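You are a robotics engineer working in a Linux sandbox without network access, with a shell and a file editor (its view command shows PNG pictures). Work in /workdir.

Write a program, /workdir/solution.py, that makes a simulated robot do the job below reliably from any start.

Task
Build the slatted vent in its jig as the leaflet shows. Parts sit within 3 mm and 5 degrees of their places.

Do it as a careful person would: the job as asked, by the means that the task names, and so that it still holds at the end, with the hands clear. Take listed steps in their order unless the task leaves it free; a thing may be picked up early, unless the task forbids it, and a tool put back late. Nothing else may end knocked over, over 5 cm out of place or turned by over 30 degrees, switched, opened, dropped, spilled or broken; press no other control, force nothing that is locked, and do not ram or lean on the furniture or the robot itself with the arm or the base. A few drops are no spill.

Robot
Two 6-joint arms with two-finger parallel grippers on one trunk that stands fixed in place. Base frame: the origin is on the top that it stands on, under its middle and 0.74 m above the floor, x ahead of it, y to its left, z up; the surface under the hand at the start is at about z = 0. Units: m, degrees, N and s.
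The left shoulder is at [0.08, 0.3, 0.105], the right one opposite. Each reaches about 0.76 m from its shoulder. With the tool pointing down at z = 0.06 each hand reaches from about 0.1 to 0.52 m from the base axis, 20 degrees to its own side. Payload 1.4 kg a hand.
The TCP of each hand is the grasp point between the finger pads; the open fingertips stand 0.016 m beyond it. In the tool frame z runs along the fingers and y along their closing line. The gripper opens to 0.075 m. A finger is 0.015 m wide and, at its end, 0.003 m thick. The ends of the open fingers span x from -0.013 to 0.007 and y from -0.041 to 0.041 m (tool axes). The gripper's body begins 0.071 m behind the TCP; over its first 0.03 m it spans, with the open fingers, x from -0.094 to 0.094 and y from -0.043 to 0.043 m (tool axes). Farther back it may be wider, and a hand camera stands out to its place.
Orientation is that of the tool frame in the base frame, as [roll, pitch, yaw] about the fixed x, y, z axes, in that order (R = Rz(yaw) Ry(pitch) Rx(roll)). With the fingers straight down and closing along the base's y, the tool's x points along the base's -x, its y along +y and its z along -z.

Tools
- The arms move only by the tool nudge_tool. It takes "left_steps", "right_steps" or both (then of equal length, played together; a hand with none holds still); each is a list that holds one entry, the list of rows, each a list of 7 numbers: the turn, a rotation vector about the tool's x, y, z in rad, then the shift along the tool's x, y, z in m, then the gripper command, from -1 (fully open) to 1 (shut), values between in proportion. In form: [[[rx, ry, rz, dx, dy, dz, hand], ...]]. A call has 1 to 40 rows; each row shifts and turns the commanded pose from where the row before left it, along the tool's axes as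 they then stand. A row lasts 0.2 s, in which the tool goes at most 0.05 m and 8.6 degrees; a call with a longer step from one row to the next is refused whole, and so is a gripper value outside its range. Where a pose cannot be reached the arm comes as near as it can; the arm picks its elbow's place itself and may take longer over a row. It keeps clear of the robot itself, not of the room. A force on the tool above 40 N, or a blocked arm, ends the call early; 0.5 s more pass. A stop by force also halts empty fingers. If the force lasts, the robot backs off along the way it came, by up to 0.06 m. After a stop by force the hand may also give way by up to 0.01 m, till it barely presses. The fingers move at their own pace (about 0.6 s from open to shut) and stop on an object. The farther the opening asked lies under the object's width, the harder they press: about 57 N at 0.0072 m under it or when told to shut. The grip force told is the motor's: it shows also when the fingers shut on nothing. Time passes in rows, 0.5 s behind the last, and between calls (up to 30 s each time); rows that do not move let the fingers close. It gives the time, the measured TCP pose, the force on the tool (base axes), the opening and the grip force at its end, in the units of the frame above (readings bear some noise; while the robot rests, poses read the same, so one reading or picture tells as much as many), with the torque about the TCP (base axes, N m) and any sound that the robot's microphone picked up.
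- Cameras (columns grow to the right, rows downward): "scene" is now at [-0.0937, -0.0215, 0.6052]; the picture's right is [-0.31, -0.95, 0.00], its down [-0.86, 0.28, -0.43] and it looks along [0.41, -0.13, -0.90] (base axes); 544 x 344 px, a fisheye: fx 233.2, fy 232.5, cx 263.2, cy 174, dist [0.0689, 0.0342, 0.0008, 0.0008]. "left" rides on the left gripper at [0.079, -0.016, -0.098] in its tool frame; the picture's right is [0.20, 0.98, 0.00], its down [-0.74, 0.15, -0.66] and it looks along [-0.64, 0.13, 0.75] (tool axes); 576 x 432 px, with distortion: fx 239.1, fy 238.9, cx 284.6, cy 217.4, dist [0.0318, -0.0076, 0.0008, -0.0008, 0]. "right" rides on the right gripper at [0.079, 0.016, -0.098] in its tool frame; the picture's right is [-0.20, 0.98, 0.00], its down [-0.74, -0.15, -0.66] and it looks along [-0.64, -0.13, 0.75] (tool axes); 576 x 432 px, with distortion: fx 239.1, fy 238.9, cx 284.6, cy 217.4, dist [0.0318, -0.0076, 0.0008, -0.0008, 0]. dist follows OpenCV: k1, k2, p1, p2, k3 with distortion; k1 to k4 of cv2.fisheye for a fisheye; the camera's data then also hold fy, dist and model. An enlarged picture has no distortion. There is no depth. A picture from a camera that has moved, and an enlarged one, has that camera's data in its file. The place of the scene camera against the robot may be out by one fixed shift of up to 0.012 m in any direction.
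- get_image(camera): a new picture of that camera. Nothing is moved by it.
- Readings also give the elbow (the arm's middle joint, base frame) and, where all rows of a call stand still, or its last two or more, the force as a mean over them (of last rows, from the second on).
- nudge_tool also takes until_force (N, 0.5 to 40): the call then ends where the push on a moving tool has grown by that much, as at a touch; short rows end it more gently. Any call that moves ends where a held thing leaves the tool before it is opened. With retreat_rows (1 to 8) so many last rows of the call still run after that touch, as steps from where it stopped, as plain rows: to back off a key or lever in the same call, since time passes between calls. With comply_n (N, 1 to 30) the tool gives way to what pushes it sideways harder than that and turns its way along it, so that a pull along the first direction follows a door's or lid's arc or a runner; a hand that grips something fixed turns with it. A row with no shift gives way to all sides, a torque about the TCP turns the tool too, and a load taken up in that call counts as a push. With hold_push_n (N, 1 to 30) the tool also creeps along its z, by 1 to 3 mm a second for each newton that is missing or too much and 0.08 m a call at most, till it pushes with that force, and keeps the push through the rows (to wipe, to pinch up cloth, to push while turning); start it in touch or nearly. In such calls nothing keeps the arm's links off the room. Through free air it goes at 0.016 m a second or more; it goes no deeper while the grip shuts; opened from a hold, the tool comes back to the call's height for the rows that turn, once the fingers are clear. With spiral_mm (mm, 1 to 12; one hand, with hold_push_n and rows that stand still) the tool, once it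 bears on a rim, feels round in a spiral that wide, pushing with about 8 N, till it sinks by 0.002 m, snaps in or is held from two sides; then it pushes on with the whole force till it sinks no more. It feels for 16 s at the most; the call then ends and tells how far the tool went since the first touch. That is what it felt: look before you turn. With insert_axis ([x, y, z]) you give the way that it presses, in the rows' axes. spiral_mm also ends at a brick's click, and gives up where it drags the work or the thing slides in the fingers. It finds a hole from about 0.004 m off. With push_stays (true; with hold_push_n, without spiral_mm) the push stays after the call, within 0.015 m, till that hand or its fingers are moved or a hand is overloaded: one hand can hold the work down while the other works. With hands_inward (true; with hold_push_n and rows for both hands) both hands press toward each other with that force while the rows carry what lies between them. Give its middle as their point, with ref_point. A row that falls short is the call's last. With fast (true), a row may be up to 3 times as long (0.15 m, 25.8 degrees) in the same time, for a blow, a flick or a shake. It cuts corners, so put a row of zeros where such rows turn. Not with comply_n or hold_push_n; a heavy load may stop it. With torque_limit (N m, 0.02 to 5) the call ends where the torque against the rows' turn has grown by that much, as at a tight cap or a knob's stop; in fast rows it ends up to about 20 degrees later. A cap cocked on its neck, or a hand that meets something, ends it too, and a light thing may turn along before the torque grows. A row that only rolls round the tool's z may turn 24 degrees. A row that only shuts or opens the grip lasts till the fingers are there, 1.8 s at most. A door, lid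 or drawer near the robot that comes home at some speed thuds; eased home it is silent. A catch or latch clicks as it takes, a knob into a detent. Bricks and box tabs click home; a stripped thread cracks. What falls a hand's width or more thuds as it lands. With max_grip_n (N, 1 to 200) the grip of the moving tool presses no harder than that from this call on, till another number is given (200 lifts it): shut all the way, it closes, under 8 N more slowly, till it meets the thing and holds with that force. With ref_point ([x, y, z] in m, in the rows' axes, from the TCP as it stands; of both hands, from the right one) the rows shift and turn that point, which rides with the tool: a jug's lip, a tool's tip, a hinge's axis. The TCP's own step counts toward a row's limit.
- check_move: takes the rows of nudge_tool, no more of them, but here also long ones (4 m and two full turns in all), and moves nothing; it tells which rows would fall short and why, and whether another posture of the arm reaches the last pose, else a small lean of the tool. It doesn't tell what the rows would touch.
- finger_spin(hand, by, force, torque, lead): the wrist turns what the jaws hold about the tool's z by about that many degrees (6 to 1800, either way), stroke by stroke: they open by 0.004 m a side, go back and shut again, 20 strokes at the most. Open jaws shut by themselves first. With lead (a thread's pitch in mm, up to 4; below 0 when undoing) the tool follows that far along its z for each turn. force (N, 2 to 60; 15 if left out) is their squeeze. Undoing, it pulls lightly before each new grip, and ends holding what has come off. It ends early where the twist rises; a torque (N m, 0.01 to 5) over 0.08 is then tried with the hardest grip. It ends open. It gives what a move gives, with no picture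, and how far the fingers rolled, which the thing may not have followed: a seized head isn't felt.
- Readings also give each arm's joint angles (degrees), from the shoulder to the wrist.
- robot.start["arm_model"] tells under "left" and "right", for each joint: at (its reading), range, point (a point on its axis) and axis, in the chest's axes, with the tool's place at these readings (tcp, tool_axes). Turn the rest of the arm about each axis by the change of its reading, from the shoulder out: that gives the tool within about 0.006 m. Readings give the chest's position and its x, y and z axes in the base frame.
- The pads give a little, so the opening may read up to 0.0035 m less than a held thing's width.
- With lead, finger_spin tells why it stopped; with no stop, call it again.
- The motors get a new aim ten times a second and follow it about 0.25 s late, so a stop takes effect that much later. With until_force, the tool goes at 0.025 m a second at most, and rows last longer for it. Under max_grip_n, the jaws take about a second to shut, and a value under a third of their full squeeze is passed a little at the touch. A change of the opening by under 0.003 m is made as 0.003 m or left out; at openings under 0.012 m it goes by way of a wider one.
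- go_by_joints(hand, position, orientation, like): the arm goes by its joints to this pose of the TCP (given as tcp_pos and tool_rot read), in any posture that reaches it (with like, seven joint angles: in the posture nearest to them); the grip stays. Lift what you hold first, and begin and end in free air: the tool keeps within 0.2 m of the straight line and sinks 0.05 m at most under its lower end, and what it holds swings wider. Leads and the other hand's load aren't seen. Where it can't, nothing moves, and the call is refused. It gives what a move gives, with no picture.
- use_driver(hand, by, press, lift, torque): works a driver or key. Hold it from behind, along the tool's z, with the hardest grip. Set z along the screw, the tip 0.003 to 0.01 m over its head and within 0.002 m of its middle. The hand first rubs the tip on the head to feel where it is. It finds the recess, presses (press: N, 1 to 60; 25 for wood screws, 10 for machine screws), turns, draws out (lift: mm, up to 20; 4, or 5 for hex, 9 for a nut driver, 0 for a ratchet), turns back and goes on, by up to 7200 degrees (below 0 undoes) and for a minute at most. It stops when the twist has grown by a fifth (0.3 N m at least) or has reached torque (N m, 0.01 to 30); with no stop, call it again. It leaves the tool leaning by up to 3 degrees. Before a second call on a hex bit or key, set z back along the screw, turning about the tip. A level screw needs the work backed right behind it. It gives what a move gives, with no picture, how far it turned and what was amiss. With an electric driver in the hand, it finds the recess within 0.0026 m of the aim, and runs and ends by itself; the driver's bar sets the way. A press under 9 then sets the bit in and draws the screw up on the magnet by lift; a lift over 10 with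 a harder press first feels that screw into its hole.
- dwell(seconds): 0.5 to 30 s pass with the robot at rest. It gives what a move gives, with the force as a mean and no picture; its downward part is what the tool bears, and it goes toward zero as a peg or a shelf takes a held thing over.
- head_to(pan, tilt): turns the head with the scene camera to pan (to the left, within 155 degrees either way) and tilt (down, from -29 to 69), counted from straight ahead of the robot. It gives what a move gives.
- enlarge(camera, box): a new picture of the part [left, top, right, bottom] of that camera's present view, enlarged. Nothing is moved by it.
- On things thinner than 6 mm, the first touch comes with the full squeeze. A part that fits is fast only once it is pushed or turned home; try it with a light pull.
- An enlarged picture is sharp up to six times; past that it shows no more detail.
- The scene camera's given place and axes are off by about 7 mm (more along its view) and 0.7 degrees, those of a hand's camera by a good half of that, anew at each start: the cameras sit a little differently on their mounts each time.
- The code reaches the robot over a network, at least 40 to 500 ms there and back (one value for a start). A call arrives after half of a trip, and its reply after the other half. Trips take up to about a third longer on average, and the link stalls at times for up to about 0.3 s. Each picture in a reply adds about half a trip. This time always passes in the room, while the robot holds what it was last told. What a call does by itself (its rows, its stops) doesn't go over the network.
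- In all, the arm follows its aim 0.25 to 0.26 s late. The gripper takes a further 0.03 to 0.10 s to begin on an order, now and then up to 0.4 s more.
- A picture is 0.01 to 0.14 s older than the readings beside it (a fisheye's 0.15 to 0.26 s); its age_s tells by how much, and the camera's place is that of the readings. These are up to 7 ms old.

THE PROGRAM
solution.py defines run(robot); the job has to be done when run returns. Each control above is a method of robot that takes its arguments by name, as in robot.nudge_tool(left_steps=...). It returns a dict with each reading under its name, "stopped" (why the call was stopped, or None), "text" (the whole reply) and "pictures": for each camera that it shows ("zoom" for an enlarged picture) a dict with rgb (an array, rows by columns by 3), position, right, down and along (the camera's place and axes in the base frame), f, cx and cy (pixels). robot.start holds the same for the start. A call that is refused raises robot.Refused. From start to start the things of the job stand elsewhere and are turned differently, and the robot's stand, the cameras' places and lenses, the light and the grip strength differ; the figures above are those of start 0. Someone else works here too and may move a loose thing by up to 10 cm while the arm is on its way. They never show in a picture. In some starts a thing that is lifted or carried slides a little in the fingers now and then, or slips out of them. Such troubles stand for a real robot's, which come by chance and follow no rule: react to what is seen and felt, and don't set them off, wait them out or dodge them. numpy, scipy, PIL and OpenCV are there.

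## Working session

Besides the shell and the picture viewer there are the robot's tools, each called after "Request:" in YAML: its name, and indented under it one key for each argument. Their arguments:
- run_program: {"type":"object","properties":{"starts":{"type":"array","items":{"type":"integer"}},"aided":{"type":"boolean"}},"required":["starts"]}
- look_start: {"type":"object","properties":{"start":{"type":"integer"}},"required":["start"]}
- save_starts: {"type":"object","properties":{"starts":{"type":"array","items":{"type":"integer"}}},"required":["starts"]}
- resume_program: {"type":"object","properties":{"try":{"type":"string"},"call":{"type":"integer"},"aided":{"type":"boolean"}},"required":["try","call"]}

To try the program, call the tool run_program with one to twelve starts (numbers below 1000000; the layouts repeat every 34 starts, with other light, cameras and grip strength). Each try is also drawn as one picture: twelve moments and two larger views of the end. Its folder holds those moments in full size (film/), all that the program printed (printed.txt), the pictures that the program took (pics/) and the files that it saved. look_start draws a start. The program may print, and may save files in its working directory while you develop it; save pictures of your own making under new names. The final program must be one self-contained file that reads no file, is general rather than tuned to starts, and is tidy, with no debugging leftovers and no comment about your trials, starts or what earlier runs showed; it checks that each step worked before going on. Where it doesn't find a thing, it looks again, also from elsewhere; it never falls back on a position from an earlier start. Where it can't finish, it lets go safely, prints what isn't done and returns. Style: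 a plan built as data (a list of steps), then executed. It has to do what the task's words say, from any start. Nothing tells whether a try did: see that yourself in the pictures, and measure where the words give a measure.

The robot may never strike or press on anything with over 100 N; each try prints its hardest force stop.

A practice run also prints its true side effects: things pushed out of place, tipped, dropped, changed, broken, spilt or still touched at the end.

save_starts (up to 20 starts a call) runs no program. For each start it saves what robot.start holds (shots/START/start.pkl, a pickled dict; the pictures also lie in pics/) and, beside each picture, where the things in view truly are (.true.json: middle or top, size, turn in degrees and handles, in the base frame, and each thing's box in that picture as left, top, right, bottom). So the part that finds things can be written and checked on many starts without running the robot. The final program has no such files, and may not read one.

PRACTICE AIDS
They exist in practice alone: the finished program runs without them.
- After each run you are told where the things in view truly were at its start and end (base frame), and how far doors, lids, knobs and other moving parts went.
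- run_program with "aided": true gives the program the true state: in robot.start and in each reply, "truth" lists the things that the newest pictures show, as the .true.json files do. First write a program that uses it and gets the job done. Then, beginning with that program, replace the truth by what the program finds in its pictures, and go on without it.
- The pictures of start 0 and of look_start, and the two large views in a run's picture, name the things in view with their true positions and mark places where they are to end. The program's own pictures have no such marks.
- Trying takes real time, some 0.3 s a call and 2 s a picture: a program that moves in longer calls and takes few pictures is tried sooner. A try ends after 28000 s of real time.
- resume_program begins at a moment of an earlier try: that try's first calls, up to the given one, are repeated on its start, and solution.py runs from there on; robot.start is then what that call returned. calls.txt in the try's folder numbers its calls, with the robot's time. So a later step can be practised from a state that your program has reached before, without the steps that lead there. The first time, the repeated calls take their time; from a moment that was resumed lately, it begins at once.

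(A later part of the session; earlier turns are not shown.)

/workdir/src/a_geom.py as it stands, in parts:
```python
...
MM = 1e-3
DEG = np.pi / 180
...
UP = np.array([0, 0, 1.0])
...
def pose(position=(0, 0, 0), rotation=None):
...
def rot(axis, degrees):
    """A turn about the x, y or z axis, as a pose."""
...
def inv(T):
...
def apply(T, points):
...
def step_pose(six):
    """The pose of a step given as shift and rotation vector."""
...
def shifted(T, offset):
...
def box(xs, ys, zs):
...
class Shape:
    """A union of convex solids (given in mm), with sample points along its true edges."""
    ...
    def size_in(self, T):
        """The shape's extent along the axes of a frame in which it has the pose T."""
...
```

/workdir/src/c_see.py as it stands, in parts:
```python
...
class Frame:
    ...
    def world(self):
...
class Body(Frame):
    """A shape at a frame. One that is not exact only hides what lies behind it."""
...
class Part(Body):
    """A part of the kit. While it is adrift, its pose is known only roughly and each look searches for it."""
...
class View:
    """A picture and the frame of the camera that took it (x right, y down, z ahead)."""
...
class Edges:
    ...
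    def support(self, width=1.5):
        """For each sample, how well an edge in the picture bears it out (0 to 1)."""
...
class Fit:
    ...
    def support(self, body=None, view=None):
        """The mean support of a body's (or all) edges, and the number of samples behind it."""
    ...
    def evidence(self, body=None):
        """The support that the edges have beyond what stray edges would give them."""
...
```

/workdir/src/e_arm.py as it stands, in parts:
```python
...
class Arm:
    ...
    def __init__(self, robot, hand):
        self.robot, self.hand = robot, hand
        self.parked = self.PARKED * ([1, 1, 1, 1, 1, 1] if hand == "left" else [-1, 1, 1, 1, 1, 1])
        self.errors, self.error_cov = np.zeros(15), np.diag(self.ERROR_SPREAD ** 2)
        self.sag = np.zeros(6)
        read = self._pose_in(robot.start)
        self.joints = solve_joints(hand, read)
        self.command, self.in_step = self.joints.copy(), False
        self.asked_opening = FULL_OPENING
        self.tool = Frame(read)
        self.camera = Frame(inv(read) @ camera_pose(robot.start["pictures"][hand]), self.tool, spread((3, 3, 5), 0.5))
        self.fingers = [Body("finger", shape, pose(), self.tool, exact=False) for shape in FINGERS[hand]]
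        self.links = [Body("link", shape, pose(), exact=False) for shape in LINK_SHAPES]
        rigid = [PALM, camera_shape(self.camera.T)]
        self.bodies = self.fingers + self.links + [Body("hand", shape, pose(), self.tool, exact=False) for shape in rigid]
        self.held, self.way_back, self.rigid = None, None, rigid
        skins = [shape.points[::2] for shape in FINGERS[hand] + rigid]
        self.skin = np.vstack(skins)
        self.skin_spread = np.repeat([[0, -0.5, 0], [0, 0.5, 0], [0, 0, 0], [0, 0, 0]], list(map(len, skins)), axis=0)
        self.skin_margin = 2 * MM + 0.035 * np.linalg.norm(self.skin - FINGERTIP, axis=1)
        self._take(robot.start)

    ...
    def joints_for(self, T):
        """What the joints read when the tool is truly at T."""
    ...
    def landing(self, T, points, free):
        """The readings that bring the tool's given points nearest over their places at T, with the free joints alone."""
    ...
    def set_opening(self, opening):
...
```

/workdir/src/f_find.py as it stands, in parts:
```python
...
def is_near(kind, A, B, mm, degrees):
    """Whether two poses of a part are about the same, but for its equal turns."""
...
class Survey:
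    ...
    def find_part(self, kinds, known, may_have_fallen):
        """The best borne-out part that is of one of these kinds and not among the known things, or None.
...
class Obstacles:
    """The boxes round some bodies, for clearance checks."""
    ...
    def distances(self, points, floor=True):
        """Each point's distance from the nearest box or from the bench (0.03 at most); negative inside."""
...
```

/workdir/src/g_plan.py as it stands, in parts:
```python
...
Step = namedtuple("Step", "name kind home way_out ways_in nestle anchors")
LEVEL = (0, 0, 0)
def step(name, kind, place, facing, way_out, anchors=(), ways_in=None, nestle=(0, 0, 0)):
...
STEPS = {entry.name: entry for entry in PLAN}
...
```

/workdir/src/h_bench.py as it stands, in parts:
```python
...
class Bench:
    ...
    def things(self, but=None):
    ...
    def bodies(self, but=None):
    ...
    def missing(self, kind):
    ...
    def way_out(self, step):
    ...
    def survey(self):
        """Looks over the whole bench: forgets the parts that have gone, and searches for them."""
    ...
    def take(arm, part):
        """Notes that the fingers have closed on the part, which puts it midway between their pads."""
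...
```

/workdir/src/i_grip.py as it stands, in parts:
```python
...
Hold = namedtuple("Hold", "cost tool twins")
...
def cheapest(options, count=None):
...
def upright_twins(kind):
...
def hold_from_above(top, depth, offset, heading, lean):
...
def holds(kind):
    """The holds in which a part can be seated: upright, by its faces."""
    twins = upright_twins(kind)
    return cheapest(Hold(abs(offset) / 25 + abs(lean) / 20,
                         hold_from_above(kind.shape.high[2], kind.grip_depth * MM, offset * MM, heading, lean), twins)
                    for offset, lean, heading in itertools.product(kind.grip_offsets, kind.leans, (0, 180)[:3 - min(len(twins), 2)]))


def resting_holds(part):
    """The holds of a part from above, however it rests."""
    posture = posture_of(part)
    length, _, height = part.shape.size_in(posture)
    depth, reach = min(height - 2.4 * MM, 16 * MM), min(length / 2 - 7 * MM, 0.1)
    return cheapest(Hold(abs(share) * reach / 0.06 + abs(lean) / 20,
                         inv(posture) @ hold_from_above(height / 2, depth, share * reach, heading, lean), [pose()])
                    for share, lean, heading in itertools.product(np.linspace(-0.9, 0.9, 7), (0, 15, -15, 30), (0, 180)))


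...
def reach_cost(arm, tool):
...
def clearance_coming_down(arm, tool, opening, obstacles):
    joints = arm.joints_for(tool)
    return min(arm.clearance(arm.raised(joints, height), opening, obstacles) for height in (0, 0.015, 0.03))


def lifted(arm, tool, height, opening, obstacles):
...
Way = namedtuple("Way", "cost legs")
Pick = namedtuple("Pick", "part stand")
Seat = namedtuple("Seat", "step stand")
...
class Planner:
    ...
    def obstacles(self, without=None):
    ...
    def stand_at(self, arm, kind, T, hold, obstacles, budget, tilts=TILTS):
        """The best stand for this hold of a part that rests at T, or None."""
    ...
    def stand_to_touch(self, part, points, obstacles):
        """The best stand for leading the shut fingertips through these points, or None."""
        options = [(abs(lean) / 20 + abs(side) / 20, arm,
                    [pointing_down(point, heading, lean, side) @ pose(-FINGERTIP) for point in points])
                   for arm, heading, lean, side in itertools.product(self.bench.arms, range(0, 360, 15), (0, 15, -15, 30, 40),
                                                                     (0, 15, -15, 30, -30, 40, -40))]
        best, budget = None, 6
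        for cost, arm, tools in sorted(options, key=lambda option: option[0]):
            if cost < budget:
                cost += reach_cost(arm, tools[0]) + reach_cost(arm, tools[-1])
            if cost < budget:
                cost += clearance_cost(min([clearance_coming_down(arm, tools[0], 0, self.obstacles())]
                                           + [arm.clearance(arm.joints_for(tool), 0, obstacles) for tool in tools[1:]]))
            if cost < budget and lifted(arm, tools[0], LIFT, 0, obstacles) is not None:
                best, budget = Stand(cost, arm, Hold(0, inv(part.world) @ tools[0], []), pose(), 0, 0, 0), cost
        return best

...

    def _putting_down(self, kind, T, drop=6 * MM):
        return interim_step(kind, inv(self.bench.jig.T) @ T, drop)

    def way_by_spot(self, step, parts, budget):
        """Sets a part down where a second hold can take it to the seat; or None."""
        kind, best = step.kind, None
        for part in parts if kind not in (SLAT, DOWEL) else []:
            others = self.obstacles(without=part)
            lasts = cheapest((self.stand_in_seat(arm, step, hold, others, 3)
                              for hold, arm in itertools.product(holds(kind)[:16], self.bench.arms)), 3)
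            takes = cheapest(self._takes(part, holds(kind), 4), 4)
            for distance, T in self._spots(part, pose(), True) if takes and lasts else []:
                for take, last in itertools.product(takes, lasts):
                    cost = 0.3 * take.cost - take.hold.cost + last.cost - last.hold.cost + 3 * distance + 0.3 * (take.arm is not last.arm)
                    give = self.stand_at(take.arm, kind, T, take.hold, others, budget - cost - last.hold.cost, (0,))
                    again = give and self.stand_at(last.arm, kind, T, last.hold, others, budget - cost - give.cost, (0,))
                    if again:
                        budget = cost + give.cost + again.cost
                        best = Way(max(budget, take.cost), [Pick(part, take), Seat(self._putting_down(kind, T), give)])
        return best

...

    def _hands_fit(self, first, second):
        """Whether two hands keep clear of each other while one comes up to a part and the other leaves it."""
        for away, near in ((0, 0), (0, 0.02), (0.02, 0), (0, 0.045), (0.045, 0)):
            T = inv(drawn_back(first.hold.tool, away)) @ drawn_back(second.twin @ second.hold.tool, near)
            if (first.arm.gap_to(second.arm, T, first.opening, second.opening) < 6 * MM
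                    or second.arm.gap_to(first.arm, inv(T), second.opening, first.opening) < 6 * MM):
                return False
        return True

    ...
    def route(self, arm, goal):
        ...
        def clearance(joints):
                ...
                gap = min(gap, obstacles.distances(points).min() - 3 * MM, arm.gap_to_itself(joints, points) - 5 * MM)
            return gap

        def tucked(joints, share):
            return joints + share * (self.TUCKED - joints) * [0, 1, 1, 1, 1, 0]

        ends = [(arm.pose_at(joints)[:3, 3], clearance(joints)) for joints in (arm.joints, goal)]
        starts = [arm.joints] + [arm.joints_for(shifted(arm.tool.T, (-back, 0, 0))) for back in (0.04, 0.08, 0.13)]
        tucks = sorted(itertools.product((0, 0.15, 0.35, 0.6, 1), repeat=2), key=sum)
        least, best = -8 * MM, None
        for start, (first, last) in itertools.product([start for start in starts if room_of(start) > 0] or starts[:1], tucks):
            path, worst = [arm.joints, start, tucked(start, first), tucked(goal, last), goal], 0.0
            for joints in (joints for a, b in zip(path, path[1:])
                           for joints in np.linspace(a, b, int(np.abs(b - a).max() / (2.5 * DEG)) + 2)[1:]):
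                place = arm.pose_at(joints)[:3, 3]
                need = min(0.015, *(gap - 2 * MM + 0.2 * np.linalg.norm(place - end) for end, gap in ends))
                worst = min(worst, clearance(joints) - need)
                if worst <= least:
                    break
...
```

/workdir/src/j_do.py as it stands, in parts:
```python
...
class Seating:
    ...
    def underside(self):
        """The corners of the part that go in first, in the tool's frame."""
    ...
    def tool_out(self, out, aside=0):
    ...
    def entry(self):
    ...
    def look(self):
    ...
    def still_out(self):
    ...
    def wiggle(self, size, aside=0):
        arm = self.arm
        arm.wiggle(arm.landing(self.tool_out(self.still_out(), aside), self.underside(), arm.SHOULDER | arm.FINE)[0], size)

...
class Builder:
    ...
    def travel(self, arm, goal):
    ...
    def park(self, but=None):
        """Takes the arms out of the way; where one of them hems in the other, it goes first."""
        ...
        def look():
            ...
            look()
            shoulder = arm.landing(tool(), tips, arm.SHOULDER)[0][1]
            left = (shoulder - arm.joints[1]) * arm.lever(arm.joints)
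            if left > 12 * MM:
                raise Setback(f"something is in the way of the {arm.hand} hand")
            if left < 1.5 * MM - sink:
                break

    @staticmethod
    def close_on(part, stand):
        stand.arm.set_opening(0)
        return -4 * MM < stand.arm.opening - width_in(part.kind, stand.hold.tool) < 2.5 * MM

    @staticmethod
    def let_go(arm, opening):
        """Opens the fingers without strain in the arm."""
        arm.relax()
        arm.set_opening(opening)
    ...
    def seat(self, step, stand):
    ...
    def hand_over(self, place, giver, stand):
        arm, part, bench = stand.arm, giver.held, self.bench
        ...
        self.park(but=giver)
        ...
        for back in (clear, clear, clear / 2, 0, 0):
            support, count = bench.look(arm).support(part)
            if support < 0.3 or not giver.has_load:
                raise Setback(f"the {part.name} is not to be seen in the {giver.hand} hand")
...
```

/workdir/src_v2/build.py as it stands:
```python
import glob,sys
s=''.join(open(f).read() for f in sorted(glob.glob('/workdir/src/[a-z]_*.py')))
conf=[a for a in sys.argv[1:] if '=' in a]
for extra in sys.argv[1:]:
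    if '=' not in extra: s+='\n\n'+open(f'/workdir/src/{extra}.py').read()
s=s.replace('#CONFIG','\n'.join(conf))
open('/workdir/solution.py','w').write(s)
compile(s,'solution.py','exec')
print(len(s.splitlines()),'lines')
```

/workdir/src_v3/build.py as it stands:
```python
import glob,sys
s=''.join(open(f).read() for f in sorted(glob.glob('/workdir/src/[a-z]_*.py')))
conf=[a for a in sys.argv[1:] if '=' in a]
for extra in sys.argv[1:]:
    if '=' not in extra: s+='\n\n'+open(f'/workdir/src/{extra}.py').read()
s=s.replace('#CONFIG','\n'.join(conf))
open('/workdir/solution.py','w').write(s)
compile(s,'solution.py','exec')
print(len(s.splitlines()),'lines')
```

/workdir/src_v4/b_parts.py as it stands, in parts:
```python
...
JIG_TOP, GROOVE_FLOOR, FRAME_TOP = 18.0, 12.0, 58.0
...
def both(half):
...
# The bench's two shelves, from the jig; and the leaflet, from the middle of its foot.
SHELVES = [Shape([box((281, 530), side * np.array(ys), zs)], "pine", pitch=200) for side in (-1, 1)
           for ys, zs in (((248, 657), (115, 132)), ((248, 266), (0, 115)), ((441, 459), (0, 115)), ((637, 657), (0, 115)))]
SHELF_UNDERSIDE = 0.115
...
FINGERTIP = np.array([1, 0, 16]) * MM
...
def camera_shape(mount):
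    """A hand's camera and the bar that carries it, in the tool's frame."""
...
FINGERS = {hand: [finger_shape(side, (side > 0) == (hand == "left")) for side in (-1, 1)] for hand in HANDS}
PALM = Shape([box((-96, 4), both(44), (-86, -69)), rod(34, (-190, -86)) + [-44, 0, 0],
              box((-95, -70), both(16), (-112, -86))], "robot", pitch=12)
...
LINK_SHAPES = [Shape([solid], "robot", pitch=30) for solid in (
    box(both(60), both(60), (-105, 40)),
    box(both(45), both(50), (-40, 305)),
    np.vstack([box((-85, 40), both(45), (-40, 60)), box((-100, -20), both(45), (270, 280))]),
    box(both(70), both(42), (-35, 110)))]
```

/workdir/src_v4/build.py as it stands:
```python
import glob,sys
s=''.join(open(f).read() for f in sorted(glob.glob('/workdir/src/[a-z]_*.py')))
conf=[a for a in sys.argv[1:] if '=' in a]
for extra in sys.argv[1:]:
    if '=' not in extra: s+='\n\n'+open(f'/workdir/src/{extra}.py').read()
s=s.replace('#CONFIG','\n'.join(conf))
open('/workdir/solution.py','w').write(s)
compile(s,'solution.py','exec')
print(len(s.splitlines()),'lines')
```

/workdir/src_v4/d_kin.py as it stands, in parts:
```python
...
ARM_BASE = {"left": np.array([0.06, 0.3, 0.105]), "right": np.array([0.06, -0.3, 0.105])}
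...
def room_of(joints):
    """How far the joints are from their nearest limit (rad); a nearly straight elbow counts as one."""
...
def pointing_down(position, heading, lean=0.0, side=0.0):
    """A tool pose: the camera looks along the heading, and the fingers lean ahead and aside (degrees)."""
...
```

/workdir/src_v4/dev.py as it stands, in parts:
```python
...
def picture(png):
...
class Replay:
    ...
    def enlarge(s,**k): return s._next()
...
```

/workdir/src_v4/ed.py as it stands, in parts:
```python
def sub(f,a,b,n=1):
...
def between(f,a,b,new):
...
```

```bash
cd /workdir; cat src/c_see.py; python3 src/build.py; awk 'length>130' solution.py | wc -l; awk 'length>120' solution.py | wc -l; python3 -m pyflakes solution.py 2>&1 | head; python3 -m pycodestyle --version
```

```text
# ---------------------------------------------------------------- seeing

class Frame:
    """A pose in a parent frame, with the covariance of what is known about it."""

    def __init__(self, T, parent=None, cov=None):
        self.T, self.parent = T, parent
        self.cov = spread(0, 0) if cov is None else cov

    @property
    def world(self):
        return self.T if self.parent is None else self.parent.world @ self.T

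    def chain(self):
        return [self] + (self.parent.chain() if self.parent else [])


class Body(Frame):
    """A shape at a frame. One that is not exact only hides what lies behind it."""

    def __init__(self, name, shape, T, parent=None, cov=None, exact=True):
        super().__init__(T, parent, cov)
        self.name, self.shape, self.exact = name, shape, exact

    def corners(self):
        return apply(self.world, self.shape.corners)


class Part(Body):
    """A part of the kit. While it is adrift, its pose is known only roughly and each look searches for it."""

    def __init__(self, kind, T, parent=None, cov=None, is_adrift=False):
        super().__init__(kind.name, kind.shape, T, parent, cov)
        self.kind, self.is_adrift, self.was_missed = kind, is_adrift, False
        self.grips, self.stand_out, self.presses = [], 0.0, 0

    def attach(self, parent, cov):
        """Makes the part ride on another frame (None: on the bench), where it now is."""
        self.T = self.world if parent is None else inv(parent.world) @ self.world
        self.parent, self.cov = parent, cov


class View:
    """A picture and the frame of the camera that took it (x right, y down, z ahead)."""

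    def __init__(self, picture, camera):
        self.camera = camera
        self.rgb = cv2.GaussianBlur(picture["rgb"].astype(np.float32), (0, 0), 0.7)
        self.size = np.array(self.rgb.shape[1::-1])
        self.lens = {key: value for key, value in picture.items() if key != "rgb"}

    def pixels_of(self, points):
        return project(self.lens, apply(inv(self.camera.world), points))

    def inside(self, pixels, margin=0):
        return ((pixels >= margin) & (pixels <= self.size - 1 - margin)).all(-1)


def camera_pose(picture):
    """The pose that the robot gives for a picture's camera."""
    axes = np.c_[picture["right"], picture["down"], picture["along"]]
    return pose(picture["position"], Rotation.from_matrix(axes).as_matrix())


def project(lens, points):
    """Pixels of points given in the camera's axes."""
    xy = points[..., :2] / np.maximum(points[..., 2:], 1e-3)
    r2 = np.minimum((xy ** 2).sum(-1, keepdims=True), 1e4) + 1e-12
    if lens.get("model") == "fisheye":
        angle = np.arctan(np.sqrt(r2))
        xy = xy * angle * np.polyval(np.r_[lens["dist"][::-1], 1], angle ** 2) / np.sqrt(r2)
    elif lens.get("model") == "radial":
        k1, k2, p1, p2, k3 = lens["dist"]
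        r2 = np.minimum(r2, 3.0)
        x, y = xy[..., :1], xy[..., 1:]
        xy = xy * (1 + r2 * (k1 + r2 * (k2 + r2 * k3))) + np.concatenate(
            [2 * p1 * x * y + p2 * (r2 + 2 * x * x), p1 * (r2 + 2 * y * y) + 2 * p2 * x * y], -1)
    return xy * [lens["f"], lens.get("fy", lens["f"])] + [lens["cx"], lens["cy"]] + PIXEL_SHIFT


PIXEL_SHIFT = -0.5


def sample(image, pixels):
    """The image's values at any array of pixel positions."""
    flat = pixels.reshape(-1, 2).astype(np.float32)
    padded = np.r_[flat, np.zeros((-len(flat) % 256, 2), np.float32)].reshape(-1, 256, 2)
    values = cv2.remap(image, padded, None, cv2.INTER_LINEAR, borderMode=cv2.BORDER_REPLICATE)
    return values.reshape(-1, *image.shape[2:])[:len(flat)].reshape(*pixels.shape[:-1], *image.shape[2:])


def chroma(rgb):
    """Colour without brightness: red against blue, and green against both."""
    r, g, b = np.moveaxis(np.log(np.asarray(rgb, np.float32) + 12), -1, 0)
    return np.stack([r - b, 1.5 * (g - (r + b) / 2)], -1)


def first_hits(bodies, origin, rays):
    """For each ray the distance (in ray lengths) to the first body met, and that body's index."""
    nearest, which = np.full(len(rays), np.inf), np.full(len(rays), -1)
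    for index, body in enumerate(bodies):
        back = inv(body.world)
        found = body.shape.cast(apply(back, origin), rays @ back[:3, :3].T)
        closer = found < nearest
        nearest[closer], which[closer] = found[closer], index
    return nearest, which


class Edges:
    """The edge samples of one body that one view should show, and the edges found near them."""

    def __init__(self, view, body, bodies, reach):
        self.view, self.body, self.reach = view, body, reach
        shape, T, C = body.shape, body.world, view.camera.world
        to_camera = inv(C) @ T
        eye = apply(inv(T), C[:3, 3])
        sight = unit(eye - shape.points)
        facing_a, facing_b = (sight * shape.side_a).sum(1), (sight * shape.side_b).sum(1)
        outline = (facing_a > 0) != (facing_b > 0)
        evenly_lit = np.minimum(shape.side_a @ T[2, :3], shape.side_b @ T[2, :3]) > 0.4
        crease = ~shape.is_smooth & ~evenly_lit & (facing_a > 0.1) & (facing_b > 0.1)
        keep = np.where(shape.is_rim, facing_a > 0.3, outline | crease)
        local = apply(to_camera, shape.points)
        pixels = project(view.lens, local)
        keep &= (local[:, 2] > 0.03) & (np.abs(local[:, :2]).max(1) < 2 * local[:, 2]) & view.inside(pixels, 4)
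        along = project(view.lens, apply(to_camera, shape.points + shape.reach)) - pixels
        index = np.flatnonzero(keep & (np.linalg.norm(along, axis=1) > 0.25))
        rays = apply(T, shape.points[index]) - C[:3, 3]
        distance = np.linalg.norm(rays, axis=1)
        clear = first_hits(bodies, C[:3, 3], rays)[0] > 1 - 0.6 * MM / distance
        index, rays, distance = index[clear], rays[clear], distance[clear]

        normal = unit(along[index]) @ [[0, 1], [-1, 0]]
        aside = unit(np.cross(rays, shape.reach[index] @ T[:3, :3].T)) * (2.5 * distance / view.lens["f"])[:, None]
        towards = project(view.lens, (rays + aside) @ C[:3, :3]) - pixels[index]
        aside *= np.sign((towards * normal).sum(1))[:, None]
        behind, ahead = (first_hits(bodies, C[:3, 3], rays + s * aside)[1] for s in (-1, 1))
        exact = np.array([b.exact for b in bodies] + [True])
        colours = np.array([COLOURS[b.shape.colour][0][:2] for b in bodies] + [(0, 0)])
        dark = np.array([b.shape.colour == "robot" for b in bodies] + [False], int)
        usable = exact[behind] & exact[ahead]
        index, behind, ahead = index[usable], behind[usable], ahead[usable]
        self.count = len(index)
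        self.points, self.pixels, self.normal = shape.points[index], pixels[index], normal[usable]
        self.is_outline = behind != ahead
        if self.count:
            inward = (project(view.lens, apply(to_camera, self.points + MM * shape.side_b[index])) - self.pixels)
            darker = np.sign((inward * self.normal).sum(1)) * shape.is_rim[index] + dark[ahead] - dark[behind]
            self._search(along[index], colours[ahead] - colours[behind], darker)

    def _search(self, along, contrast, darker):
        """Finds the likely edges across each sample: their offsets and their weights."""
        length = np.linalg.norm(along, axis=1, keepdims=True)
        taps = np.linspace(-1, 1, 5)[:, None, None] * (along * np.minimum(1, 7 / length))
        offsets = np.arange(-self.reach - 3, self.reach + 4)
        across = self.pixels[:, None] + offsets[:, None] * self.normal[:, None]
        profile = sample(self.view.rgb, across + taps[:, :, None]).mean(0)
        slope = np.linalg.norm(profile[:, 2:] - profile[:, :-2], axis=2)
        before, here, after = slope[:, 1:-3], slope[:, 2:-2], slope[:, 3:-1]
        strength = here / (profile[:, 3:-3].mean(2) + 40)
        weight = strength ** 2 / (strength ** 2 + 0.12 ** 2)
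        weight *= (here >= before) & (here > after) & self.view.inside(across[:, 3:-3], 1)

        sides = np.array([profile[:, 6:] + profile[:, 5:-1], profile[:, 1:-5] + profile[:, :-6]]) / 2
        light = sides.mean(3, keepdims=True) + 1
        change, new_hue = np.subtract(*chroma(sides)), np.subtract(*chroma(sides * light.min(0) / light))
        size = np.linalg.norm(contrast, axis=1)[:, None]
        agrees = np.einsum("nkc,nc->nk", change, contrast) / (size ** 2 + 1e-9)
        by_colour = np.where(size > 0.33, np.clip(agrees / 0.5, 0.03, 1),
                             0.7 / (1 + (np.linalg.norm(new_hue, axis=2) / 0.35) ** 4))
        by_shade = (profile[:, 5:-1] - profile[:, 1:-5]).sum(2) * darker[:, None] < 0
        weight *= np.where(darker[:, None] != 0, by_shade, by_colour)

        exact = offsets[3:-3] + 0.5 * (before - after) / np.minimum(before - 2 * here + after, -1e-6)
        best = np.argsort(-weight, axis=1)[:, :2 + self.reach // 4]
        self.weights = np.take_along_axis(weight, best, 1)
        self.offsets = np.clip(np.take_along_axis(exact, best, 1), -self.reach - 1, self.reach + 1)

    def linearise(self, frames):
        """How far each sample has moved across its edge, and how that changes with the frames."""
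        C = self.view.camera.world
        points = apply(self.body.world, self.points)
        local = apply(inv(C), points)
        probes = project(self.view.lens, local + np.r_[np.zeros((1, 3)), np.eye(3) * 1e-5][:, None])
        moved = ((probes - self.pixels) * self.normal).sum(2)
        gradient = (moved[1:] - moved[0]).T / 1e-5 @ C[:3, :3].T
        jacobian = np.zeros((self.count, 6 * len(frames)))
        for k, frame in enumerate(frames):
            sign = (frame in self.body.chain()) - (frame in self.view.camera.chain())
            if sign:
                F = frame.world
                jacobian[:, 6 * k:6 * k + 3] = sign * gradient @ F[:3, :3]
                jacobian[:, 6 * k + 3:6 * k + 6] = sign * np.cross(points - F[:3, 3], gradient) @ F[:3, :3]
        return moved[0], jacobian

    def support(self, width=1.5):
        """For each sample, how well an edge in the picture bears it out (0 to 1)."""
        moved = self.linearise([])[0]
        return (self.weights * np.exp(-0.5 * ((self.offsets - moved[:, None]) / width) ** 2)).max(1)


class Fit:
    """Moves the given frames till the edges of the watched bodies lie on edges in the views."""

    PIXEL_NOISE = 1.5
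    CLUTTER = 0.08

    def __init__(self, views, watched, bodies, frames):
        self.views, self.watched, self.bodies, self.frames = views, watched, bodies, frames
        self.prior = [frame.T.copy() for frame in frames]
        self.prior_cov = np.zeros((6 * len(frames),) * 2)
        for k, frame in enumerate(frames):
            self.prior_cov[6 * k:6 * k + 6, 6 * k:6 * k + 6] = frame.cov
        self.cov = self.prior_cov
        self.edges = []

    def run(self, reaches=(12, 5), search=False):
        for stage, reach in enumerate(reaches):
            found = [Edges(view, body, self.bodies, reach) for view in self.views for body in self.watched]
            self.edges = [e for e in found if e.count]
            if not self.edges or not self.frames:
                break
            widths = np.geomspace(max(reach / 2.5, 1.2), 1.0, 7)
            if search and stage == 0:
                self._search(reach)
                widths = np.geomspace(3.0, 1.2, 4)
            for width in widths:
                self._improve(width)
        return self

    def _stack(self):
        moved, jacobian = zip(*[e.linearise(self.frames) for e in self.edges])
        return (np.concatenate(moved), np.vstack(jacobian),
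                np.vstack([e.offsets for e in self.edges]), np.vstack([e.weights for e in self.edges]))

    def _move(self, step):
        for k, frame in enumerate(self.frames):
            frame.T = frame.T @ step_pose(step[6 * k:6 * k + 6])

    def _improve(self, width):
        moved, jacobian, offsets, weights = self._stack()
        gaps = offsets - moved[:, None]
        odds = weights * np.exp(-0.5 * (gaps / width) ** 2)
        share = odds / (odds.sum(1, keepdims=True) + self.CLUTTER) / max(width, self.PIXEL_NOISE) ** 2
        prior = np.linalg.inv(self.prior_cov)
        back = np.concatenate([step_between(f.T, T) for f, T in zip(self.frames, self.prior)])
        self.cov = np.linalg.inv(prior + jacobian.T @ (jacobian * share.sum(1)[:, None]))
        self._move(self.cov @ (prior @ back + jacobian.T @ (share * gaps).sum(1)))

    def _search(self, reach, tries=600):
        """A wide random search, so that the fit does not settle on a neighbouring edge."""
        _, jacobian, offsets, weights = self._stack()
        some = np.linspace(0, len(offsets) - 1, min(len(offsets), 500)).astype(int)
        root = np.linalg.cholesky(self.prior_cov)
        effect, offsets, weights = jacobian[some] @ root, offsets[some], weights[some]
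        grid = np.arange(-reach - 6, reach + 7)
        random = np.random.default_rng(0)
        steps = random.normal(size=(4 * tries, len(root)))
        steps[0] = 0
        scales, axes = np.linalg.eigh(effect.T @ effect / len(some))
        for width in np.geomspace(max(reach / 5, 2.5), 1.5, 6):
            table = (weights[:, :, None] * np.exp(-0.5 * ((offsets[:, :, None] - grid) / width) ** 2)).max(1)
            cells = np.clip(np.rint(steps @ effect.T).astype(int) - grid[0], 0, len(grid) - 1)
            score = table[np.arange(len(some)), cells].sum(1) - 0.5 * (steps ** 2).sum(1)
            best = steps[np.argsort(-score)[:tries // 20]]
            scatter = np.minimum(0.5, 0.5 * width / np.sqrt(np.maximum(scales, 1e-9)))
            steps = np.repeat(best, 20, axis=0) + random.normal(size=(tries, len(root))) * scatter @ axes.T
            steps[::20] = best
        self._move(root @ best[0])

    def support(self, body=None, view=None):
        """The mean support of a body's (or all) edges, and the number of samples behind it."""
        values = [e.support() for e in self.edges if body in (None, e.body) and view in (None, e.view)]
        values = np.concatenate(values) if values else np.zeros(0)
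        return (float(values.mean()) if len(values) else 0.0), len(values)

    def evidence(self, body=None):
        """The support that the edges have beyond what stray edges would give them."""
        support, count = self.support(body)
        return (support - 0.3) * count

    def cov_of(self, frame):
        k = 6 * self.frames.index(frame)
        return self.cov[k:k + 6, k:k + 6]

    def keep(self):
        """Stores the narrowed covariances in the frames."""
        for frame in self.frames:
            frame.cov = self.cov_of(frame).copy()
        return self

    def undo(self):
        for frame, T in zip(self.frames, self.prior):
            frame.T = T.copy()
2376 lines
4
34
python3.13: No module named pyflakes
python3.13: No module named pycodestyle
```

```bash
cd /workdir; cp -r src src_v5; cat > /tmp/un.py <<'E'
import ast,re,collections
s=open('/workdir/solution.py').read(); t=ast.parse(s)
names=collections.Counter()
for n in ast.walk(t):
    if isinstance(n,ast.Name) and isinstance(n.ctx,ast.Load): names[n.id]+=1
    if isinstance(n,ast.Attribute) and isinstance(n.ctx,ast.Load): names[n.attr]+=1
for n in ast.walk(t):
    if isinstance(n,(ast.FunctionDef,ast.ClassDef)) and not names[n.name] and not n.name.startswith('__'): print('unused def',n.name)
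    if isinstance(n,ast.Attribute) and isinstance(n.ctx,ast.Store) and not names[n.attr]: print('unused attr',n.attr,n.lineno)
    if isinstance(n,ast.Name) and isinstance(n.ctx,ast.Store) and not names[n.id] and n.id!='_': print('unused name',n.id,n.lineno)
    if isinstance(n,ast.FunctionDef):
        loads={m.id for m in ast.walk(n) if isinstance(m,ast.Name) and isinstance(m.ctx,ast.Load)}
        for a in n.args.args:
            if a.arg not in loads: print('unused arg',n.name,a.arg)
        for m in ast.walk(n):
            if isinstance(m,ast.Name) and isinstance(m.ctx,ast.Store) and m.id not in loads and m.id!='_': print('unused local',n.name,m.id)
for i,l in enumerate(s.splitlines(),1):
    if len(l)>125: print(i,len(l),l.strip()[:90])
E
python3 /tmp/un.py; grep -n "support(.*view\|evidence(.\+)" solution.py | head
```

```text
unused arg _hands_fit self
unused local hand_over count
unused attr is_outline 490
803 128 picture = self.robot.enlarge(camera=self.hand, box=[0, 0, *self.robot.start["pictures"][se
1082 130 mask[cover] = np.minimum(mask[cover], 0.35) if body.shape.colour in colours else np.maximu
1100 126 within, around = (cv2.boxFilter(turned, -1, cells[::-1].tolist(), normalize=False, borderT
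1183 127 support -= 0.08 * sum(other.kind is part.kind and is_near(part.kind, other.T, part.T, 8, 8
1432 127 while part := survey.find_part([kind for kind in kinds if self.missing(kind) > 0], self.bo
1611 133 for offset, lean, heading in itertools.product(kind.grip_offsets, kind.leans, (0, 180)[:3 
1704 129 room = Obstacles([Part(step.kind, shifted(self.bench.seat(step), self.bench.way_out(step) 
1766 126 for arm, heading, lean, side in itertools.product(self.bench.arms, range(0, 360, 15), (0, 
1802 126 """Poses for the part on the bench, or on the empty middle of the jig too, with their dist
1813 134 found.append((np.linalg.norm(T[:2, 3] - (jig[:2, 3] + part.world[:2, 3]) / 2), shifted(T, 
1829 138 cost = 0.3 * take.cost - take.hold.cost + last.cost - last.hold.cost + 3 * distance + 0.3 
1876 128 for angle, length in itertools.product(range(0, 360, 45), (0.045, 0.09)) if part.parent is
1917 128 pairs = sorted((pair for pair in pairs if pair[0].arm is not pair[1].arm), key=lambda pair
1975 126 for start, (first, last) in itertools.product([start for start in starts if room_of(start)
2150 132 if reach_cost(arm, tool) < np.inf and arm.clearance(arm.joints_for(tool), arm.opening, sel
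2319 127 arm.set_opening(max(arm.opening + 10 * MM, arm.asked_opening) if arm.asked_opening == 0 el
616:    def support(self, body=None, view=None):
618:        values = [e.support() for e in self.edges if body in (None, e.body) and view in (None, e.view)]
622:    def evidence(self, body=None):
1030:    return max(zip(readings, fits), key=lambda pair: pair[1].evidence() + 2 * shading(views, pair[0], others))
1382:                - Fit(views, around, others, []).run((3,)).evidence())
1540:        if slid.support()[0] > 0.38 and slid.evidence() > evidence + 0.1 * abs(evidence) + 3:
```

```bash
cd /workdir; awk 'length>120 {print FILENAME":"FNR": "$0}' src/[a-z]_*.py; cat src/ed.py
```

```text
src/b_parts.py:98:            for ys, zs in (((248, 657), (115, 132)), ((248, 266), (0, 115)), ((441, 459), (0, 115)), ((637, 657), (0, 115)))]
src/e_arm.py:38:         self.bodies = self.fingers + self.links + [Body("hand", shape, pose(), self.tool, exact=False) for shape in rigid]
src/e_arm.py:103:         picture = self.robot.enlarge(camera=self.hand, box=[0, 0, *self.robot.start["pictures"][self.hand]["rgb"].shape[1::-1]])
src/e_arm.py:212:         """The readings that bring the tool's given points nearest over their places at T, with the free joints alone."""
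src/f_find.py:118:                     mask[cover] = np.minimum(mask[cover], 0.35) if body.shape.colour in colours else np.maximum(mask[cover], 0.35)
src/f_find.py:136:             within, around = (cv2.boxFilter(turned, -1, cells[::-1].tolist(), normalize=False, borderType=cv2.BORDER_CONSTANT)
src/f_find.py:145:             if len(places) < count and all(np.hypot(x - p, y - q) + abs((yaw - r + 90) % 180 - 90) * DEG * size[:2].max() / 2
src/f_find.py:219:         support -= 0.08 * sum(other.kind is part.kind and is_near(part.kind, other.T, part.T, 8, 8) for other in self.mistaken)
src/g_plan.py:16:     poses = [[inv(facing) @ step_pose(np.r_[np.array(shift) * MM, np.array(tilt) * DEG]) @ facing for shift, tilt in way]
src/g_plan.py:60:     return Step(f"{kind.name} to be put aside", kind, home, drop * UP, [[inv(home) @ shifted(home, drop * UP)]], 0 * UP, [])
src/h_bench.py:50:         actual = np.array([apply(self.seated[host].world @ inv(STEPS[host].home), point) for host, point in step.anchors])
src/h_bench.py:128:             while part := survey.find_part([kind for kind in kinds if self.missing(kind) > 0], self.bodies(), may_have_fallen):
src/h_bench.py:167:         """Counts a missing part as seated if its colour shows in the step's guides, and its presence is above `least`."""
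src/i_grip.py:37:                     for offset, lean, heading in itertools.product(kind.grip_offsets, kind.leans, (0, 180)[:3 - min(len(twins), 2)]))
src/i_grip.py:47:                     for share, lean, heading in itertools.product(np.linspace(-0.9, 0.9, 7), (0, 15, -15, 30), (0, 180)))
src/i_grip.py:80:     """Readings that hold the tool that much higher, with a clear way there; or None. Where it must, the hand leans out."""
src/i_grip.py:124:         """What to do next for a step. Fallen parts come first: those that lie in the way, then those that it can use."""
src/i_grip.py:130:         room = Obstacles([Part(step.kind, shifted(self.bench.seat(step), self.bench.way_out(step) * share)) for share in (0, 1)])
src/i_grip.py:192:                    for arm, heading, lean, side in itertools.product(self.bench.arms, range(0, 360, 15), (0, 15, -15, 30, 40),
src/i_grip.py:228:         """Poses for the part on the bench, or on the empty middle of the jig too, with their distances; the nearest first."""
src/i_grip.py:231:         on_bench = [pose((x, jig[1, 3] + y, 0)) for x in np.arange(0.13, 0.52, 0.025) for y in np.arange(-0.5, 0.55, 0.05)]
src/i_grip.py:237:             column = np.vstack([apply(T, outline) + UP * z for z in (0.016 if place is on_jig else 0.003, SHELF_UNDERSIDE)])
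src/i_grip.py:239:                 found.append((np.linalg.norm(T[:2, 3] - (jig[:2, 3] + part.world[:2, 3]) / 2), shifted(T, UP * height / 2) @ posture))
src/i_grip.py:255:                     cost = 0.3 * take.cost - take.hold.cost + last.cost - last.hold.cost + 3 * distance + 0.3 * (take.arm is not last.arm)
src/i_grip.py:257:                     again = give and self.stand_at(last.arm, kind, T, last.hold, others, budget - cost - give.cost, (0,))
src/i_grip.py:302:             for angle, length in itertools.product(range(0, 360, 45), (0.045, 0.09)) if part.parent is None and now > 2 else []:
src/i_grip.py:343:         pairs = sorted((pair for pair in pairs if pair[0].arm is not pair[1].arm), key=lambda pair: pair[0].cost + pair[1].cost)
src/i_grip.py:380:         """Readings that lead clear of everything to the goal, or None. From beneath a shelf the hand first draws back."""
src/i_grip.py:401:         for start, (first, last) in itertools.product([start for start in starts if room_of(start) > 0] or starts[:1], tucks):
src/j_do.py:9:     PUSHES = ((2, None), (4, None), (5, "shift"), (6, "wiggle"), (5, "shift"), (8, "wiggle"), (7, "shift"), (10, "wiggle"))
src/j_do.py:43:         arm.wiggle(arm.landing(self.tool_out(self.still_out(), aside), self.underside(), arm.SHOULDER | arm.FINE)[0], size)
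src/j_do.py:110:     LOOKOUTS = ((0.11, 0.2, 0.12, -90, 0), (-0.04, 0.18, 0.13, -90, 0), (0.04, 0.28, 0.13, 0, 0), (-0.03, 0.33, 0.13, 70, 0))
src/j_do.py:162:             if reach_cost(arm, tool) < np.inf and arm.clearance(arm.joints_for(tool), arm.opening, self.planner.obstacles()) > 0.01:
src/j_do.py:331:                 arm.set_opening(max(arm.opening + 10 * MM, arm.asked_opening) if arm.asked_opening == 0 else arm.asked_opening)
def sub(f,a,b,n=1):
    f='/workdir/src/'+f; s=open(f).read(); assert s.count(a)>=1,(f,a); open(f,'w').write(s.replace(a,b) if n==0 else s.replace(a,b,n))
def between(f,a,b,new):
    f='/workdir/src/'+f; s=open(f).read(); i=s.index(a); j=s.index(b,i) if b else len(s); open(f,'w').write(s[:i]+new+s[j:])
```

```bash
cd /workdir; cat > /tmp/tidy.py <<'E'
exec(open('/workdir/src/ed.py').read())
sub('b_parts.py','''SHELVES = [Shape([box((281, 530), side * np.array(ys), zs)], "pine", pitch=200) for side in (-1, 1)
           for ys, zs in (((248, 657), (115, 132)), ((248, 266), (0, 115)), ((441, 459), (0, 115)), ((637, 657), (0, 115)))]''',
'''SHELF_BOARDS = [((248, 657), (115, 132))] + [(ys, (0, 115)) for ys in ((248, 266), (441, 459), (637, 657))]
SHELVES = [Shape([box((281, 530), side * np.array(ys), zs)], "pine", pitch=200)
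           for side in (-1, 1) for ys, zs in SHELF_BOARDS]''')
sub('c_see.py','''        self.is_outline = behind != ahead\n''','')
sub('c_see.py','''    def support(self, body=None, view=None):''','''    def support(self, body=None):''')
sub('c_see.py','''if body in (None, e.body) and view in (None, e.view)]''','''if body in (None, e.body)]''')
sub('c_see.py','''    def evidence(self, body=None):''','''    def evidence(self):''')
sub('c_see.py','''        support, count = self.support(body)
        return (support - 0.3)''','''        support, count = self.support()
        return (support - 0.3)''')
sub('c_see.py''','''+ [lens["cx"], lens["cy"]] + PIXEL_SHIFT


PIXEL_SHIFT = -0.5
''','''+ [lens["cx"] - 0.5, lens["cy"] - 0.5]
''')
sub('c_see.py','''"""Pixels of points given in the camera's axes."""''','''"""Pixels of points given in the camera's axes; a pixel's middle has whole numbers."""''')
sub('e_arm.py','''        rigid = [PALM, camera_shape(self.camera.T)]
        self.bodies = self.fingers + self.links + [Body("hand", shape, pose(), self.tool, exact=False) for shape in rigid]
        self.held, self.way_back, self.rigid = None, None, rigid
        skins = [shape.points[::2] for shape in FINGERS[hand] + rigid]
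''','''        self.rigid = [PALM, camera_shape(self.camera.T)]
        self.bodies = self.fingers + self.links
        self.bodies += [Body("hand", shape, pose(), self.tool, exact=False) for shape in self.rigid]
        self.held = self.way_back = None
        skins = [shape.points[::2] for shape in FINGERS[hand] + self.rigid]
''')
sub('e_arm.py','''        picture = self.robot.enlarge(camera=self.hand, box=[0, 0, *self.robot.start["pictures"][self.hand]["rgb"].shape[1::-1]])
        return View(picture["pictures"]["zoom"], self.camera)''','''        height, width = self.robot.start["pictures"][self.hand]["rgb"].shape[:2]
        return View(self.robot.enlarge(camera=self.hand, box=[0, 0, width, height])["pictures"]["zoom"], self.camera)''')
sub('e_arm.py','''"""The readings that bring the tool's given points nearest over their places at T, with the free joints alone."""''',
'''"""The readings at which the free joints alone bring some points of the tool over their places at T."""''')
sub('f_find.py','''                    mask[cover] = np.minimum(mask[cover], 0.35) if body.shape.colour in colours else np.maximum(mask[cover], 0.35)''',
'''                    mask[cover] = (np.minimum if body.shape.colour in colours else np.maximum)(mask[cover], 0.35)''')
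sub('f_find.py','''            within, around = (cv2.boxFilter(turned, -1, cells[::-1].tolist(), normalize=False, borderType=cv2.BORDER_CONSTANT)
                              for cells in (inner, outer))''','''            within, around = (cv2.boxFilter(turned, -1, cells[::-1].tolist(), normalize=False,
                                            borderType=cv2.BORDER_CONSTANT) for cells in (inner, outer))''')
sub('f_find.py','''            if len(places) < count and all(np.hypot(x - p, y - q) + abs((yaw - r + 90) % 180 - 90) * DEG * size[:2].max() / 2
                                           > 0.02 for p, q, r in places):
''','''            gaps = [np.hypot(x - p, y - q) + abs((yaw - r + 90) % 180 - 90) * DEG * size[:2].max() / 2
                    for p, q, r in places]
            if len(places) < count and all(gap > 0.02 for gap in gaps):
''')
sub('f_find.py','''        support -= 0.08 * sum(other.kind is part.kind and is_near(part.kind, other.T, part.T, 8, 8) for other in self.mistaken)''',
'''        support -= 0.08 * sum(is_near(part.kind, other.T, part.T, 8, 8)
                              for other in self.mistaken if other.kind is part.kind)''')
sub('g_plan.py','''    poses = [[inv(facing) @ step_pose(np.r_[np.array(shift) * MM, np.array(tilt) * DEG]) @ facing for shift, tilt in way]
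             for way in ways_in or [[(way_out, LEVEL)]]]''','''    poses = [[inv(facing) @ step_pose(np.r_[np.array(shift) * MM, np.array(tilt) * DEG]) @ facing
              for shift, tilt in way] for way in ways_in or [[(way_out, LEVEL)]]]''')
sub('g_plan.py','''    return Step(f"{kind.name} to be put aside", kind, home, drop * UP, [[inv(home) @ shifted(home, drop * UP)]], 0 * UP, [])''',
'''    above = inv(home) @ shifted(home, drop * UP)
    return Step(f"{kind.name} to be put aside", kind, home, drop * UP, [[above]], np.zeros(3), [])''')
sub('h_bench.py','''        actual = np.array([apply(self.seated[host].world @ inv(STEPS[host].home), point) for host, point in step.anchors])''',
'''        actual = np.array([apply(self.seated[host].world @ inv(STEPS[host].home), point)
                           for host, point in step.anchors])''')
sub('h_bench.py','''            while part := survey.find_part([kind for kind in kinds if self.missing(kind) > 0], self.bodies(), may_have_fallen):''',
'''            while part := survey.find_part([kind for kind in kinds if self.missing(kind) > 0],
                                           self.bodies(), may_have_fallen):''')
sub('h_bench.py','''"""Counts a missing part as seated if its colour shows in the step's guides, and its presence is above `least`."""''',
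'''"""Counts a missing part as seated if its colour shows in the step's guides with a presence above `least`."""''')
sub('i_grip.py','''    twins = upright_twins(kind)
    return cheapest(Hold(abs(offset) / 25 + abs(lean) / 20,
                         hold_from_above(kind.shape.high[2], kind.grip_depth * MM, offset * MM, heading, lean), twins)
                    for offset, lean, heading in itertools.product(kind.grip_offsets, kind.leans, (0, 180)[:3 - min(len(twins), 2)]))''',
'''    twins = upright_twins(kind)
    headings = (0, 180) if len(twins) == 1 else (0,)
    return cheapest(Hold(abs(offset) / 25 + abs(lean) / 20,
                         hold_from_above(kind.shape.high[2], kind.grip_depth * MM, offset * MM, heading, lean), twins)
                    for offset, lean, heading in itertools.product(kind.grip_offsets, kind.leans, headings))''')
sub('i_grip.py','''    return cheapest(Hold(abs(share) * reach / 0.06 + abs(lean) / 20,
                         inv(posture) @ hold_from_above(height / 2, depth, share * reach, heading, lean), [pose()])
                    for share, lean, heading in itertools.product(np.linspace(-0.9, 0.9, 7), (0, 15, -15, 30), (0, 180)))''',
'''    offsets = np.linspace(-0.9, 0.9, 7) * reach
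    return cheapest(Hold(abs(offset) / 0.06 + abs(lean) / 20,
                         inv(posture) @ hold_from_above(height / 2, depth, offset, heading, lean), [pose()])
                    for offset, lean, heading in itertools.product(offsets, (0, 15, -15, 30), (0, 180)))''')
sub('i_grip.py','''"""Readings that hold the tool that much higher, with a clear way there; or None. Where it must, the hand leans out."""''',
'''"""Readings that hold the tool that much higher (leaning out if it must), with a clear way there; or None."""''')
sub('i_grip.py','''"""What to do next for a step. Fallen parts come first: those that lie in the way, then those that it can use."""''',
'''"""What to do next for a step. Fallen parts come first: those in the way, then those that it can use."""''')
sub('i_grip.py','''        room = Obstacles([Part(step.kind, shifted(self.bench.seat(step), self.bench.way_out(step) * share)) for share in (0, 1)])''',
'''        home = self.bench.seat(step)
        room = Obstacles([Part(step.kind, home), Part(step.kind, shifted(home, self.bench.way_out(step)))])''')
sub('i_grip.py','''        options = [(abs(lean) / 20 + abs(side) / 20, arm,
                    [pointing_down(point, heading, lean, side) @ pose(-FINGERTIP) for point in points])
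                   for arm, heading, lean, side in itertools.product(self.bench.arms, range(0, 360, 15), (0, 15, -15, 30, 40),
                                                                     (0, 15, -15, 30, -30, 40, -40))]''',
'''        leans, sides = (0, 15, -15, 30, 40), (0, 15, -15, 30, -30, 40, -40)
        options = [(abs(lean) / 20 + abs(side) / 20, arm,
                    [pointing_down(point, heading, lean, side) @ pose(-FINGERTIP) for point in points])
                   for arm, heading, lean, side in itertools.product(self.bench.arms, range(0, 360, 15), leans, sides)]''')
between('i_grip.py','''        """Poses for the part on the bench, or on the empty''','''    def _putting_down''','''        """Free poses for the part on the bench (and amid the jig), with their distances; the nearest first."""
        jig, (length, width, height), found = self.bench.jig.T, part.shape.size_in(posture), []
        on_jig = jig @ pose((0, 0, JIG_TOP * MM))
        on_bench = [pose((x, jig[1, 3] + y, 0))
                    for x, y in itertools.product(np.arange(0.13, 0.52, 0.025), np.arange(-0.5, 0.55, 0.05))]
        arms = [Body("arm", LINK_SHAPES[0], pose(base)) for base in ARM_BASE.values()]
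        around = Obstacles(self.bench.things(but=part) + arms)
        outline = box(np.linspace(*both(length / 2), 24), both(width / 2), [0])
        midway = (jig[:2, 3] + part.world[:2, 3]) / 2
        for place, yaw in itertools.product([on_jig] * jig_too + on_bench, range(0, 360, 15)):
            T, foot = place @ rot("z", yaw), 0.016 if place is on_jig else 0.003
            column = np.vstack([apply(T, outline) + UP * z for z in (foot, SHELF_UNDERSIDE)])
            if around.distances(column, floor=False).min() > 0.015:
                found.append((np.linalg.norm(T[:2, 3] - midway), shifted(T, UP * height / 2) @ posture))
        return sorted(found, key=lambda entry: entry[0])

''')
sub('i_grip.py','''                    cost = 0.3 * take.cost - take.hold.cost + last.cost - last.hold.cost + 3 * distance + 0.3 * (take.arm is not last.arm)
                    give = self.stand_at(take.arm, kind, T, take.hold, others, budget - cost - last.hold.cost, (0,))
                    again = give and self.stand_at(last.arm, kind, T, last.hold, others, budget - cost - give.cost, (0,))
''','''                    cost = (0.3 * take.cost - take.hold.cost + last.cost - last.hold.cost
                            + 3 * distance + 0.3 * (take.arm is not last.arm))
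                    left = budget - cost
                    give = self.stand_at(take.arm, kind, T, take.hold, others, left - last.hold.cost, (0,))
                    again = give and self.stand_at(last.arm, kind, T, last.hold, others, left - give.cost, (0,))
''')
sub('i_grip.py','''                        best = Way(max(budget, take.cost), [Pick(part, take), Seat(self._putting_down(kind, T), give)])''','''                        best = Way(max(budget, take.cost), [Pick(part, take), Seat(self._putting_down(kind, T), give)])''')
sub('i_grip.py','''            for angle, length in itertools.product(range(0, 360, 45), (0.045, 0.09)) if part.parent is None and now > 2 else []:
''','''            if part.parent or now <= 2:
                continue
            for angle, length in itertools.product(range(0, 360, 45), (0.045, 0.09)):
''')
sub('i_grip.py','''        pairs = sorted((pair for pair in pairs if pair[0].arm is not pair[1].arm), key=lambda pair: pair[0].cost + pair[1].cost)''',
'''        pairs = sorted((pair for pair in pairs if pair[0].arm is not pair[1].arm),
                       key=lambda pair: pair[0].cost + pair[1].cost)''')
sub('i_grip.py','''    def _hands_fit(self, first, second):''','''    @staticmethod
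    def _hands_fit(first, second):''')
sub('i_grip.py','''"""Readings that lead clear of everything to the goal, or None. From beneath a shelf the hand first draws back."""''',
'''"""Readings that lead clear of everything to the goal, or None. From beneath a shelf it first draws back."""''')
sub('i_grip.py','''        tucks = sorted(itertools.product((0, 0.15, 0.35, 0.6, 1), repeat=2), key=sum)
        least, best = -8 * MM, None
        for start, (first, last) in itertools.product([start for start in starts if room_of(start) > 0] or starts[:1], tucks):''',
'''        starts = [start for start in starts if room_of(start) > 0] or starts[:1]
        tucks = sorted(itertools.product((0, 0.15, 0.35, 0.6, 1), repeat=2), key=sum)
        least, best = -8 * MM, None
        for start, (first, last) in itertools.product(starts, tucks):''')
sub('j_do.py','''    PUSHES = ((2, None), (4, None), (5, "shift"), (6, "wiggle"), (5, "shift"), (8, "wiggle"), (7, "shift"), (10, "wiggle"))''',
'''    # The pushes that are tried in turn: how far beyond home each aims (mm), and what helps it.
    PUSHES = ((2, None), (4, None), (5, "shift"), (6, "wiggle"),
              (5, "shift"), (8, "wiggle"), (7, "shift"), (10, "wiggle"))''')
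sub('j_do.py','''        arm = self.arm
        arm.wiggle(arm.landing(self.tool_out(self.still_out(), aside), self.underside(), arm.SHOULDER | arm.FINE)[0], size)''',
'''        arm, tool = self.arm, self.tool_out(self.still_out(), aside)
        arm.wiggle(arm.landing(tool, self.underside(), arm.SHOULDER | arm.FINE)[0], size)''')
sub('j_do.py','''    LOOKOUTS = ((0.11, 0.2, 0.12, -90, 0), (-0.04, 0.18, 0.13, -90, 0), (0.04, 0.28, 0.13, 0, 0), (-0.03, 0.33, 0.13, 70, 0))''',
'''    LOOKOUTS = ((0.11, 0.2, 0.12, -90, 0), (-0.04, 0.18, 0.13, -90, 0),
                (0.04, 0.28, 0.13, 0, 0), (-0.03, 0.33, 0.13, 70, 0))''')
sub('j_do.py','''            if reach_cost(arm, tool) < np.inf and arm.clearance(arm.joints_for(tool), arm.opening, self.planner.obstacles()) > 0.01:
                self.park(but=arm)
                self.travel(arm, arm.joints_for(tool))''','''            joints = arm.joints_for(tool)
            if reach_cost(arm, tool) < np.inf and arm.clearance(joints, arm.opening, self.planner.obstacles()) > 0.01:
                self.park(but=arm)
                self.travel(arm, joints)''')
sub('j_do.py','''                arm.set_opening(max(arm.opening + 10 * MM, arm.asked_opening) if arm.asked_opening == 0 else arm.asked_opening)''',
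'''                arm.set_opening(arm.asked_opening or arm.opening + 10 * MM)''')
sub('j_do.py','''            support, count = bench.look(arm).support(part)
            if support < 0.3 or not giver.has_load:''','''            if bench.look(arm).support(part)[0] < 0.3 or not giver.has_load:''')
E
python3 /tmp/tidy.py && python3 src/build.py && python3 /tmp/un.py; awk 'length>120 {print FILENAME":"FNR": "$0}' src/[a-z]_*.py; grep -n "is_outline\|PIXEL_SHIFT" -r src/*.py /tmp/*.py | head
```

```text
2394 lines
/tmp/fb.py:55:            odds=e.weights*np.exp(-0.5*(e.offsets/[4,4,3,2.5,2,1.5,1.2,1.2][it]/(2 if wt<1 else 1))**2);sh=odds/(odds.sum(1,keepdims=True)+0.08)*wt*np.where(e.is_outline,1,0.2)[:,None]
/tmp/h4.py:15:            ok=(w>0.4)&(np.abs(r)<2.5)&e.is_outline
/tmp/tidy.py:7:sub('c_see.py','''        self.is_outline = behind != ahead\n''','')
/tmp/tidy.py:14:sub('c_see.py''','''+ [lens["cx"], lens["cy"]] + PIXEL_SHIFT
/tmp/tidy.py:17:PIXEL_SHIFT = -0.5
```

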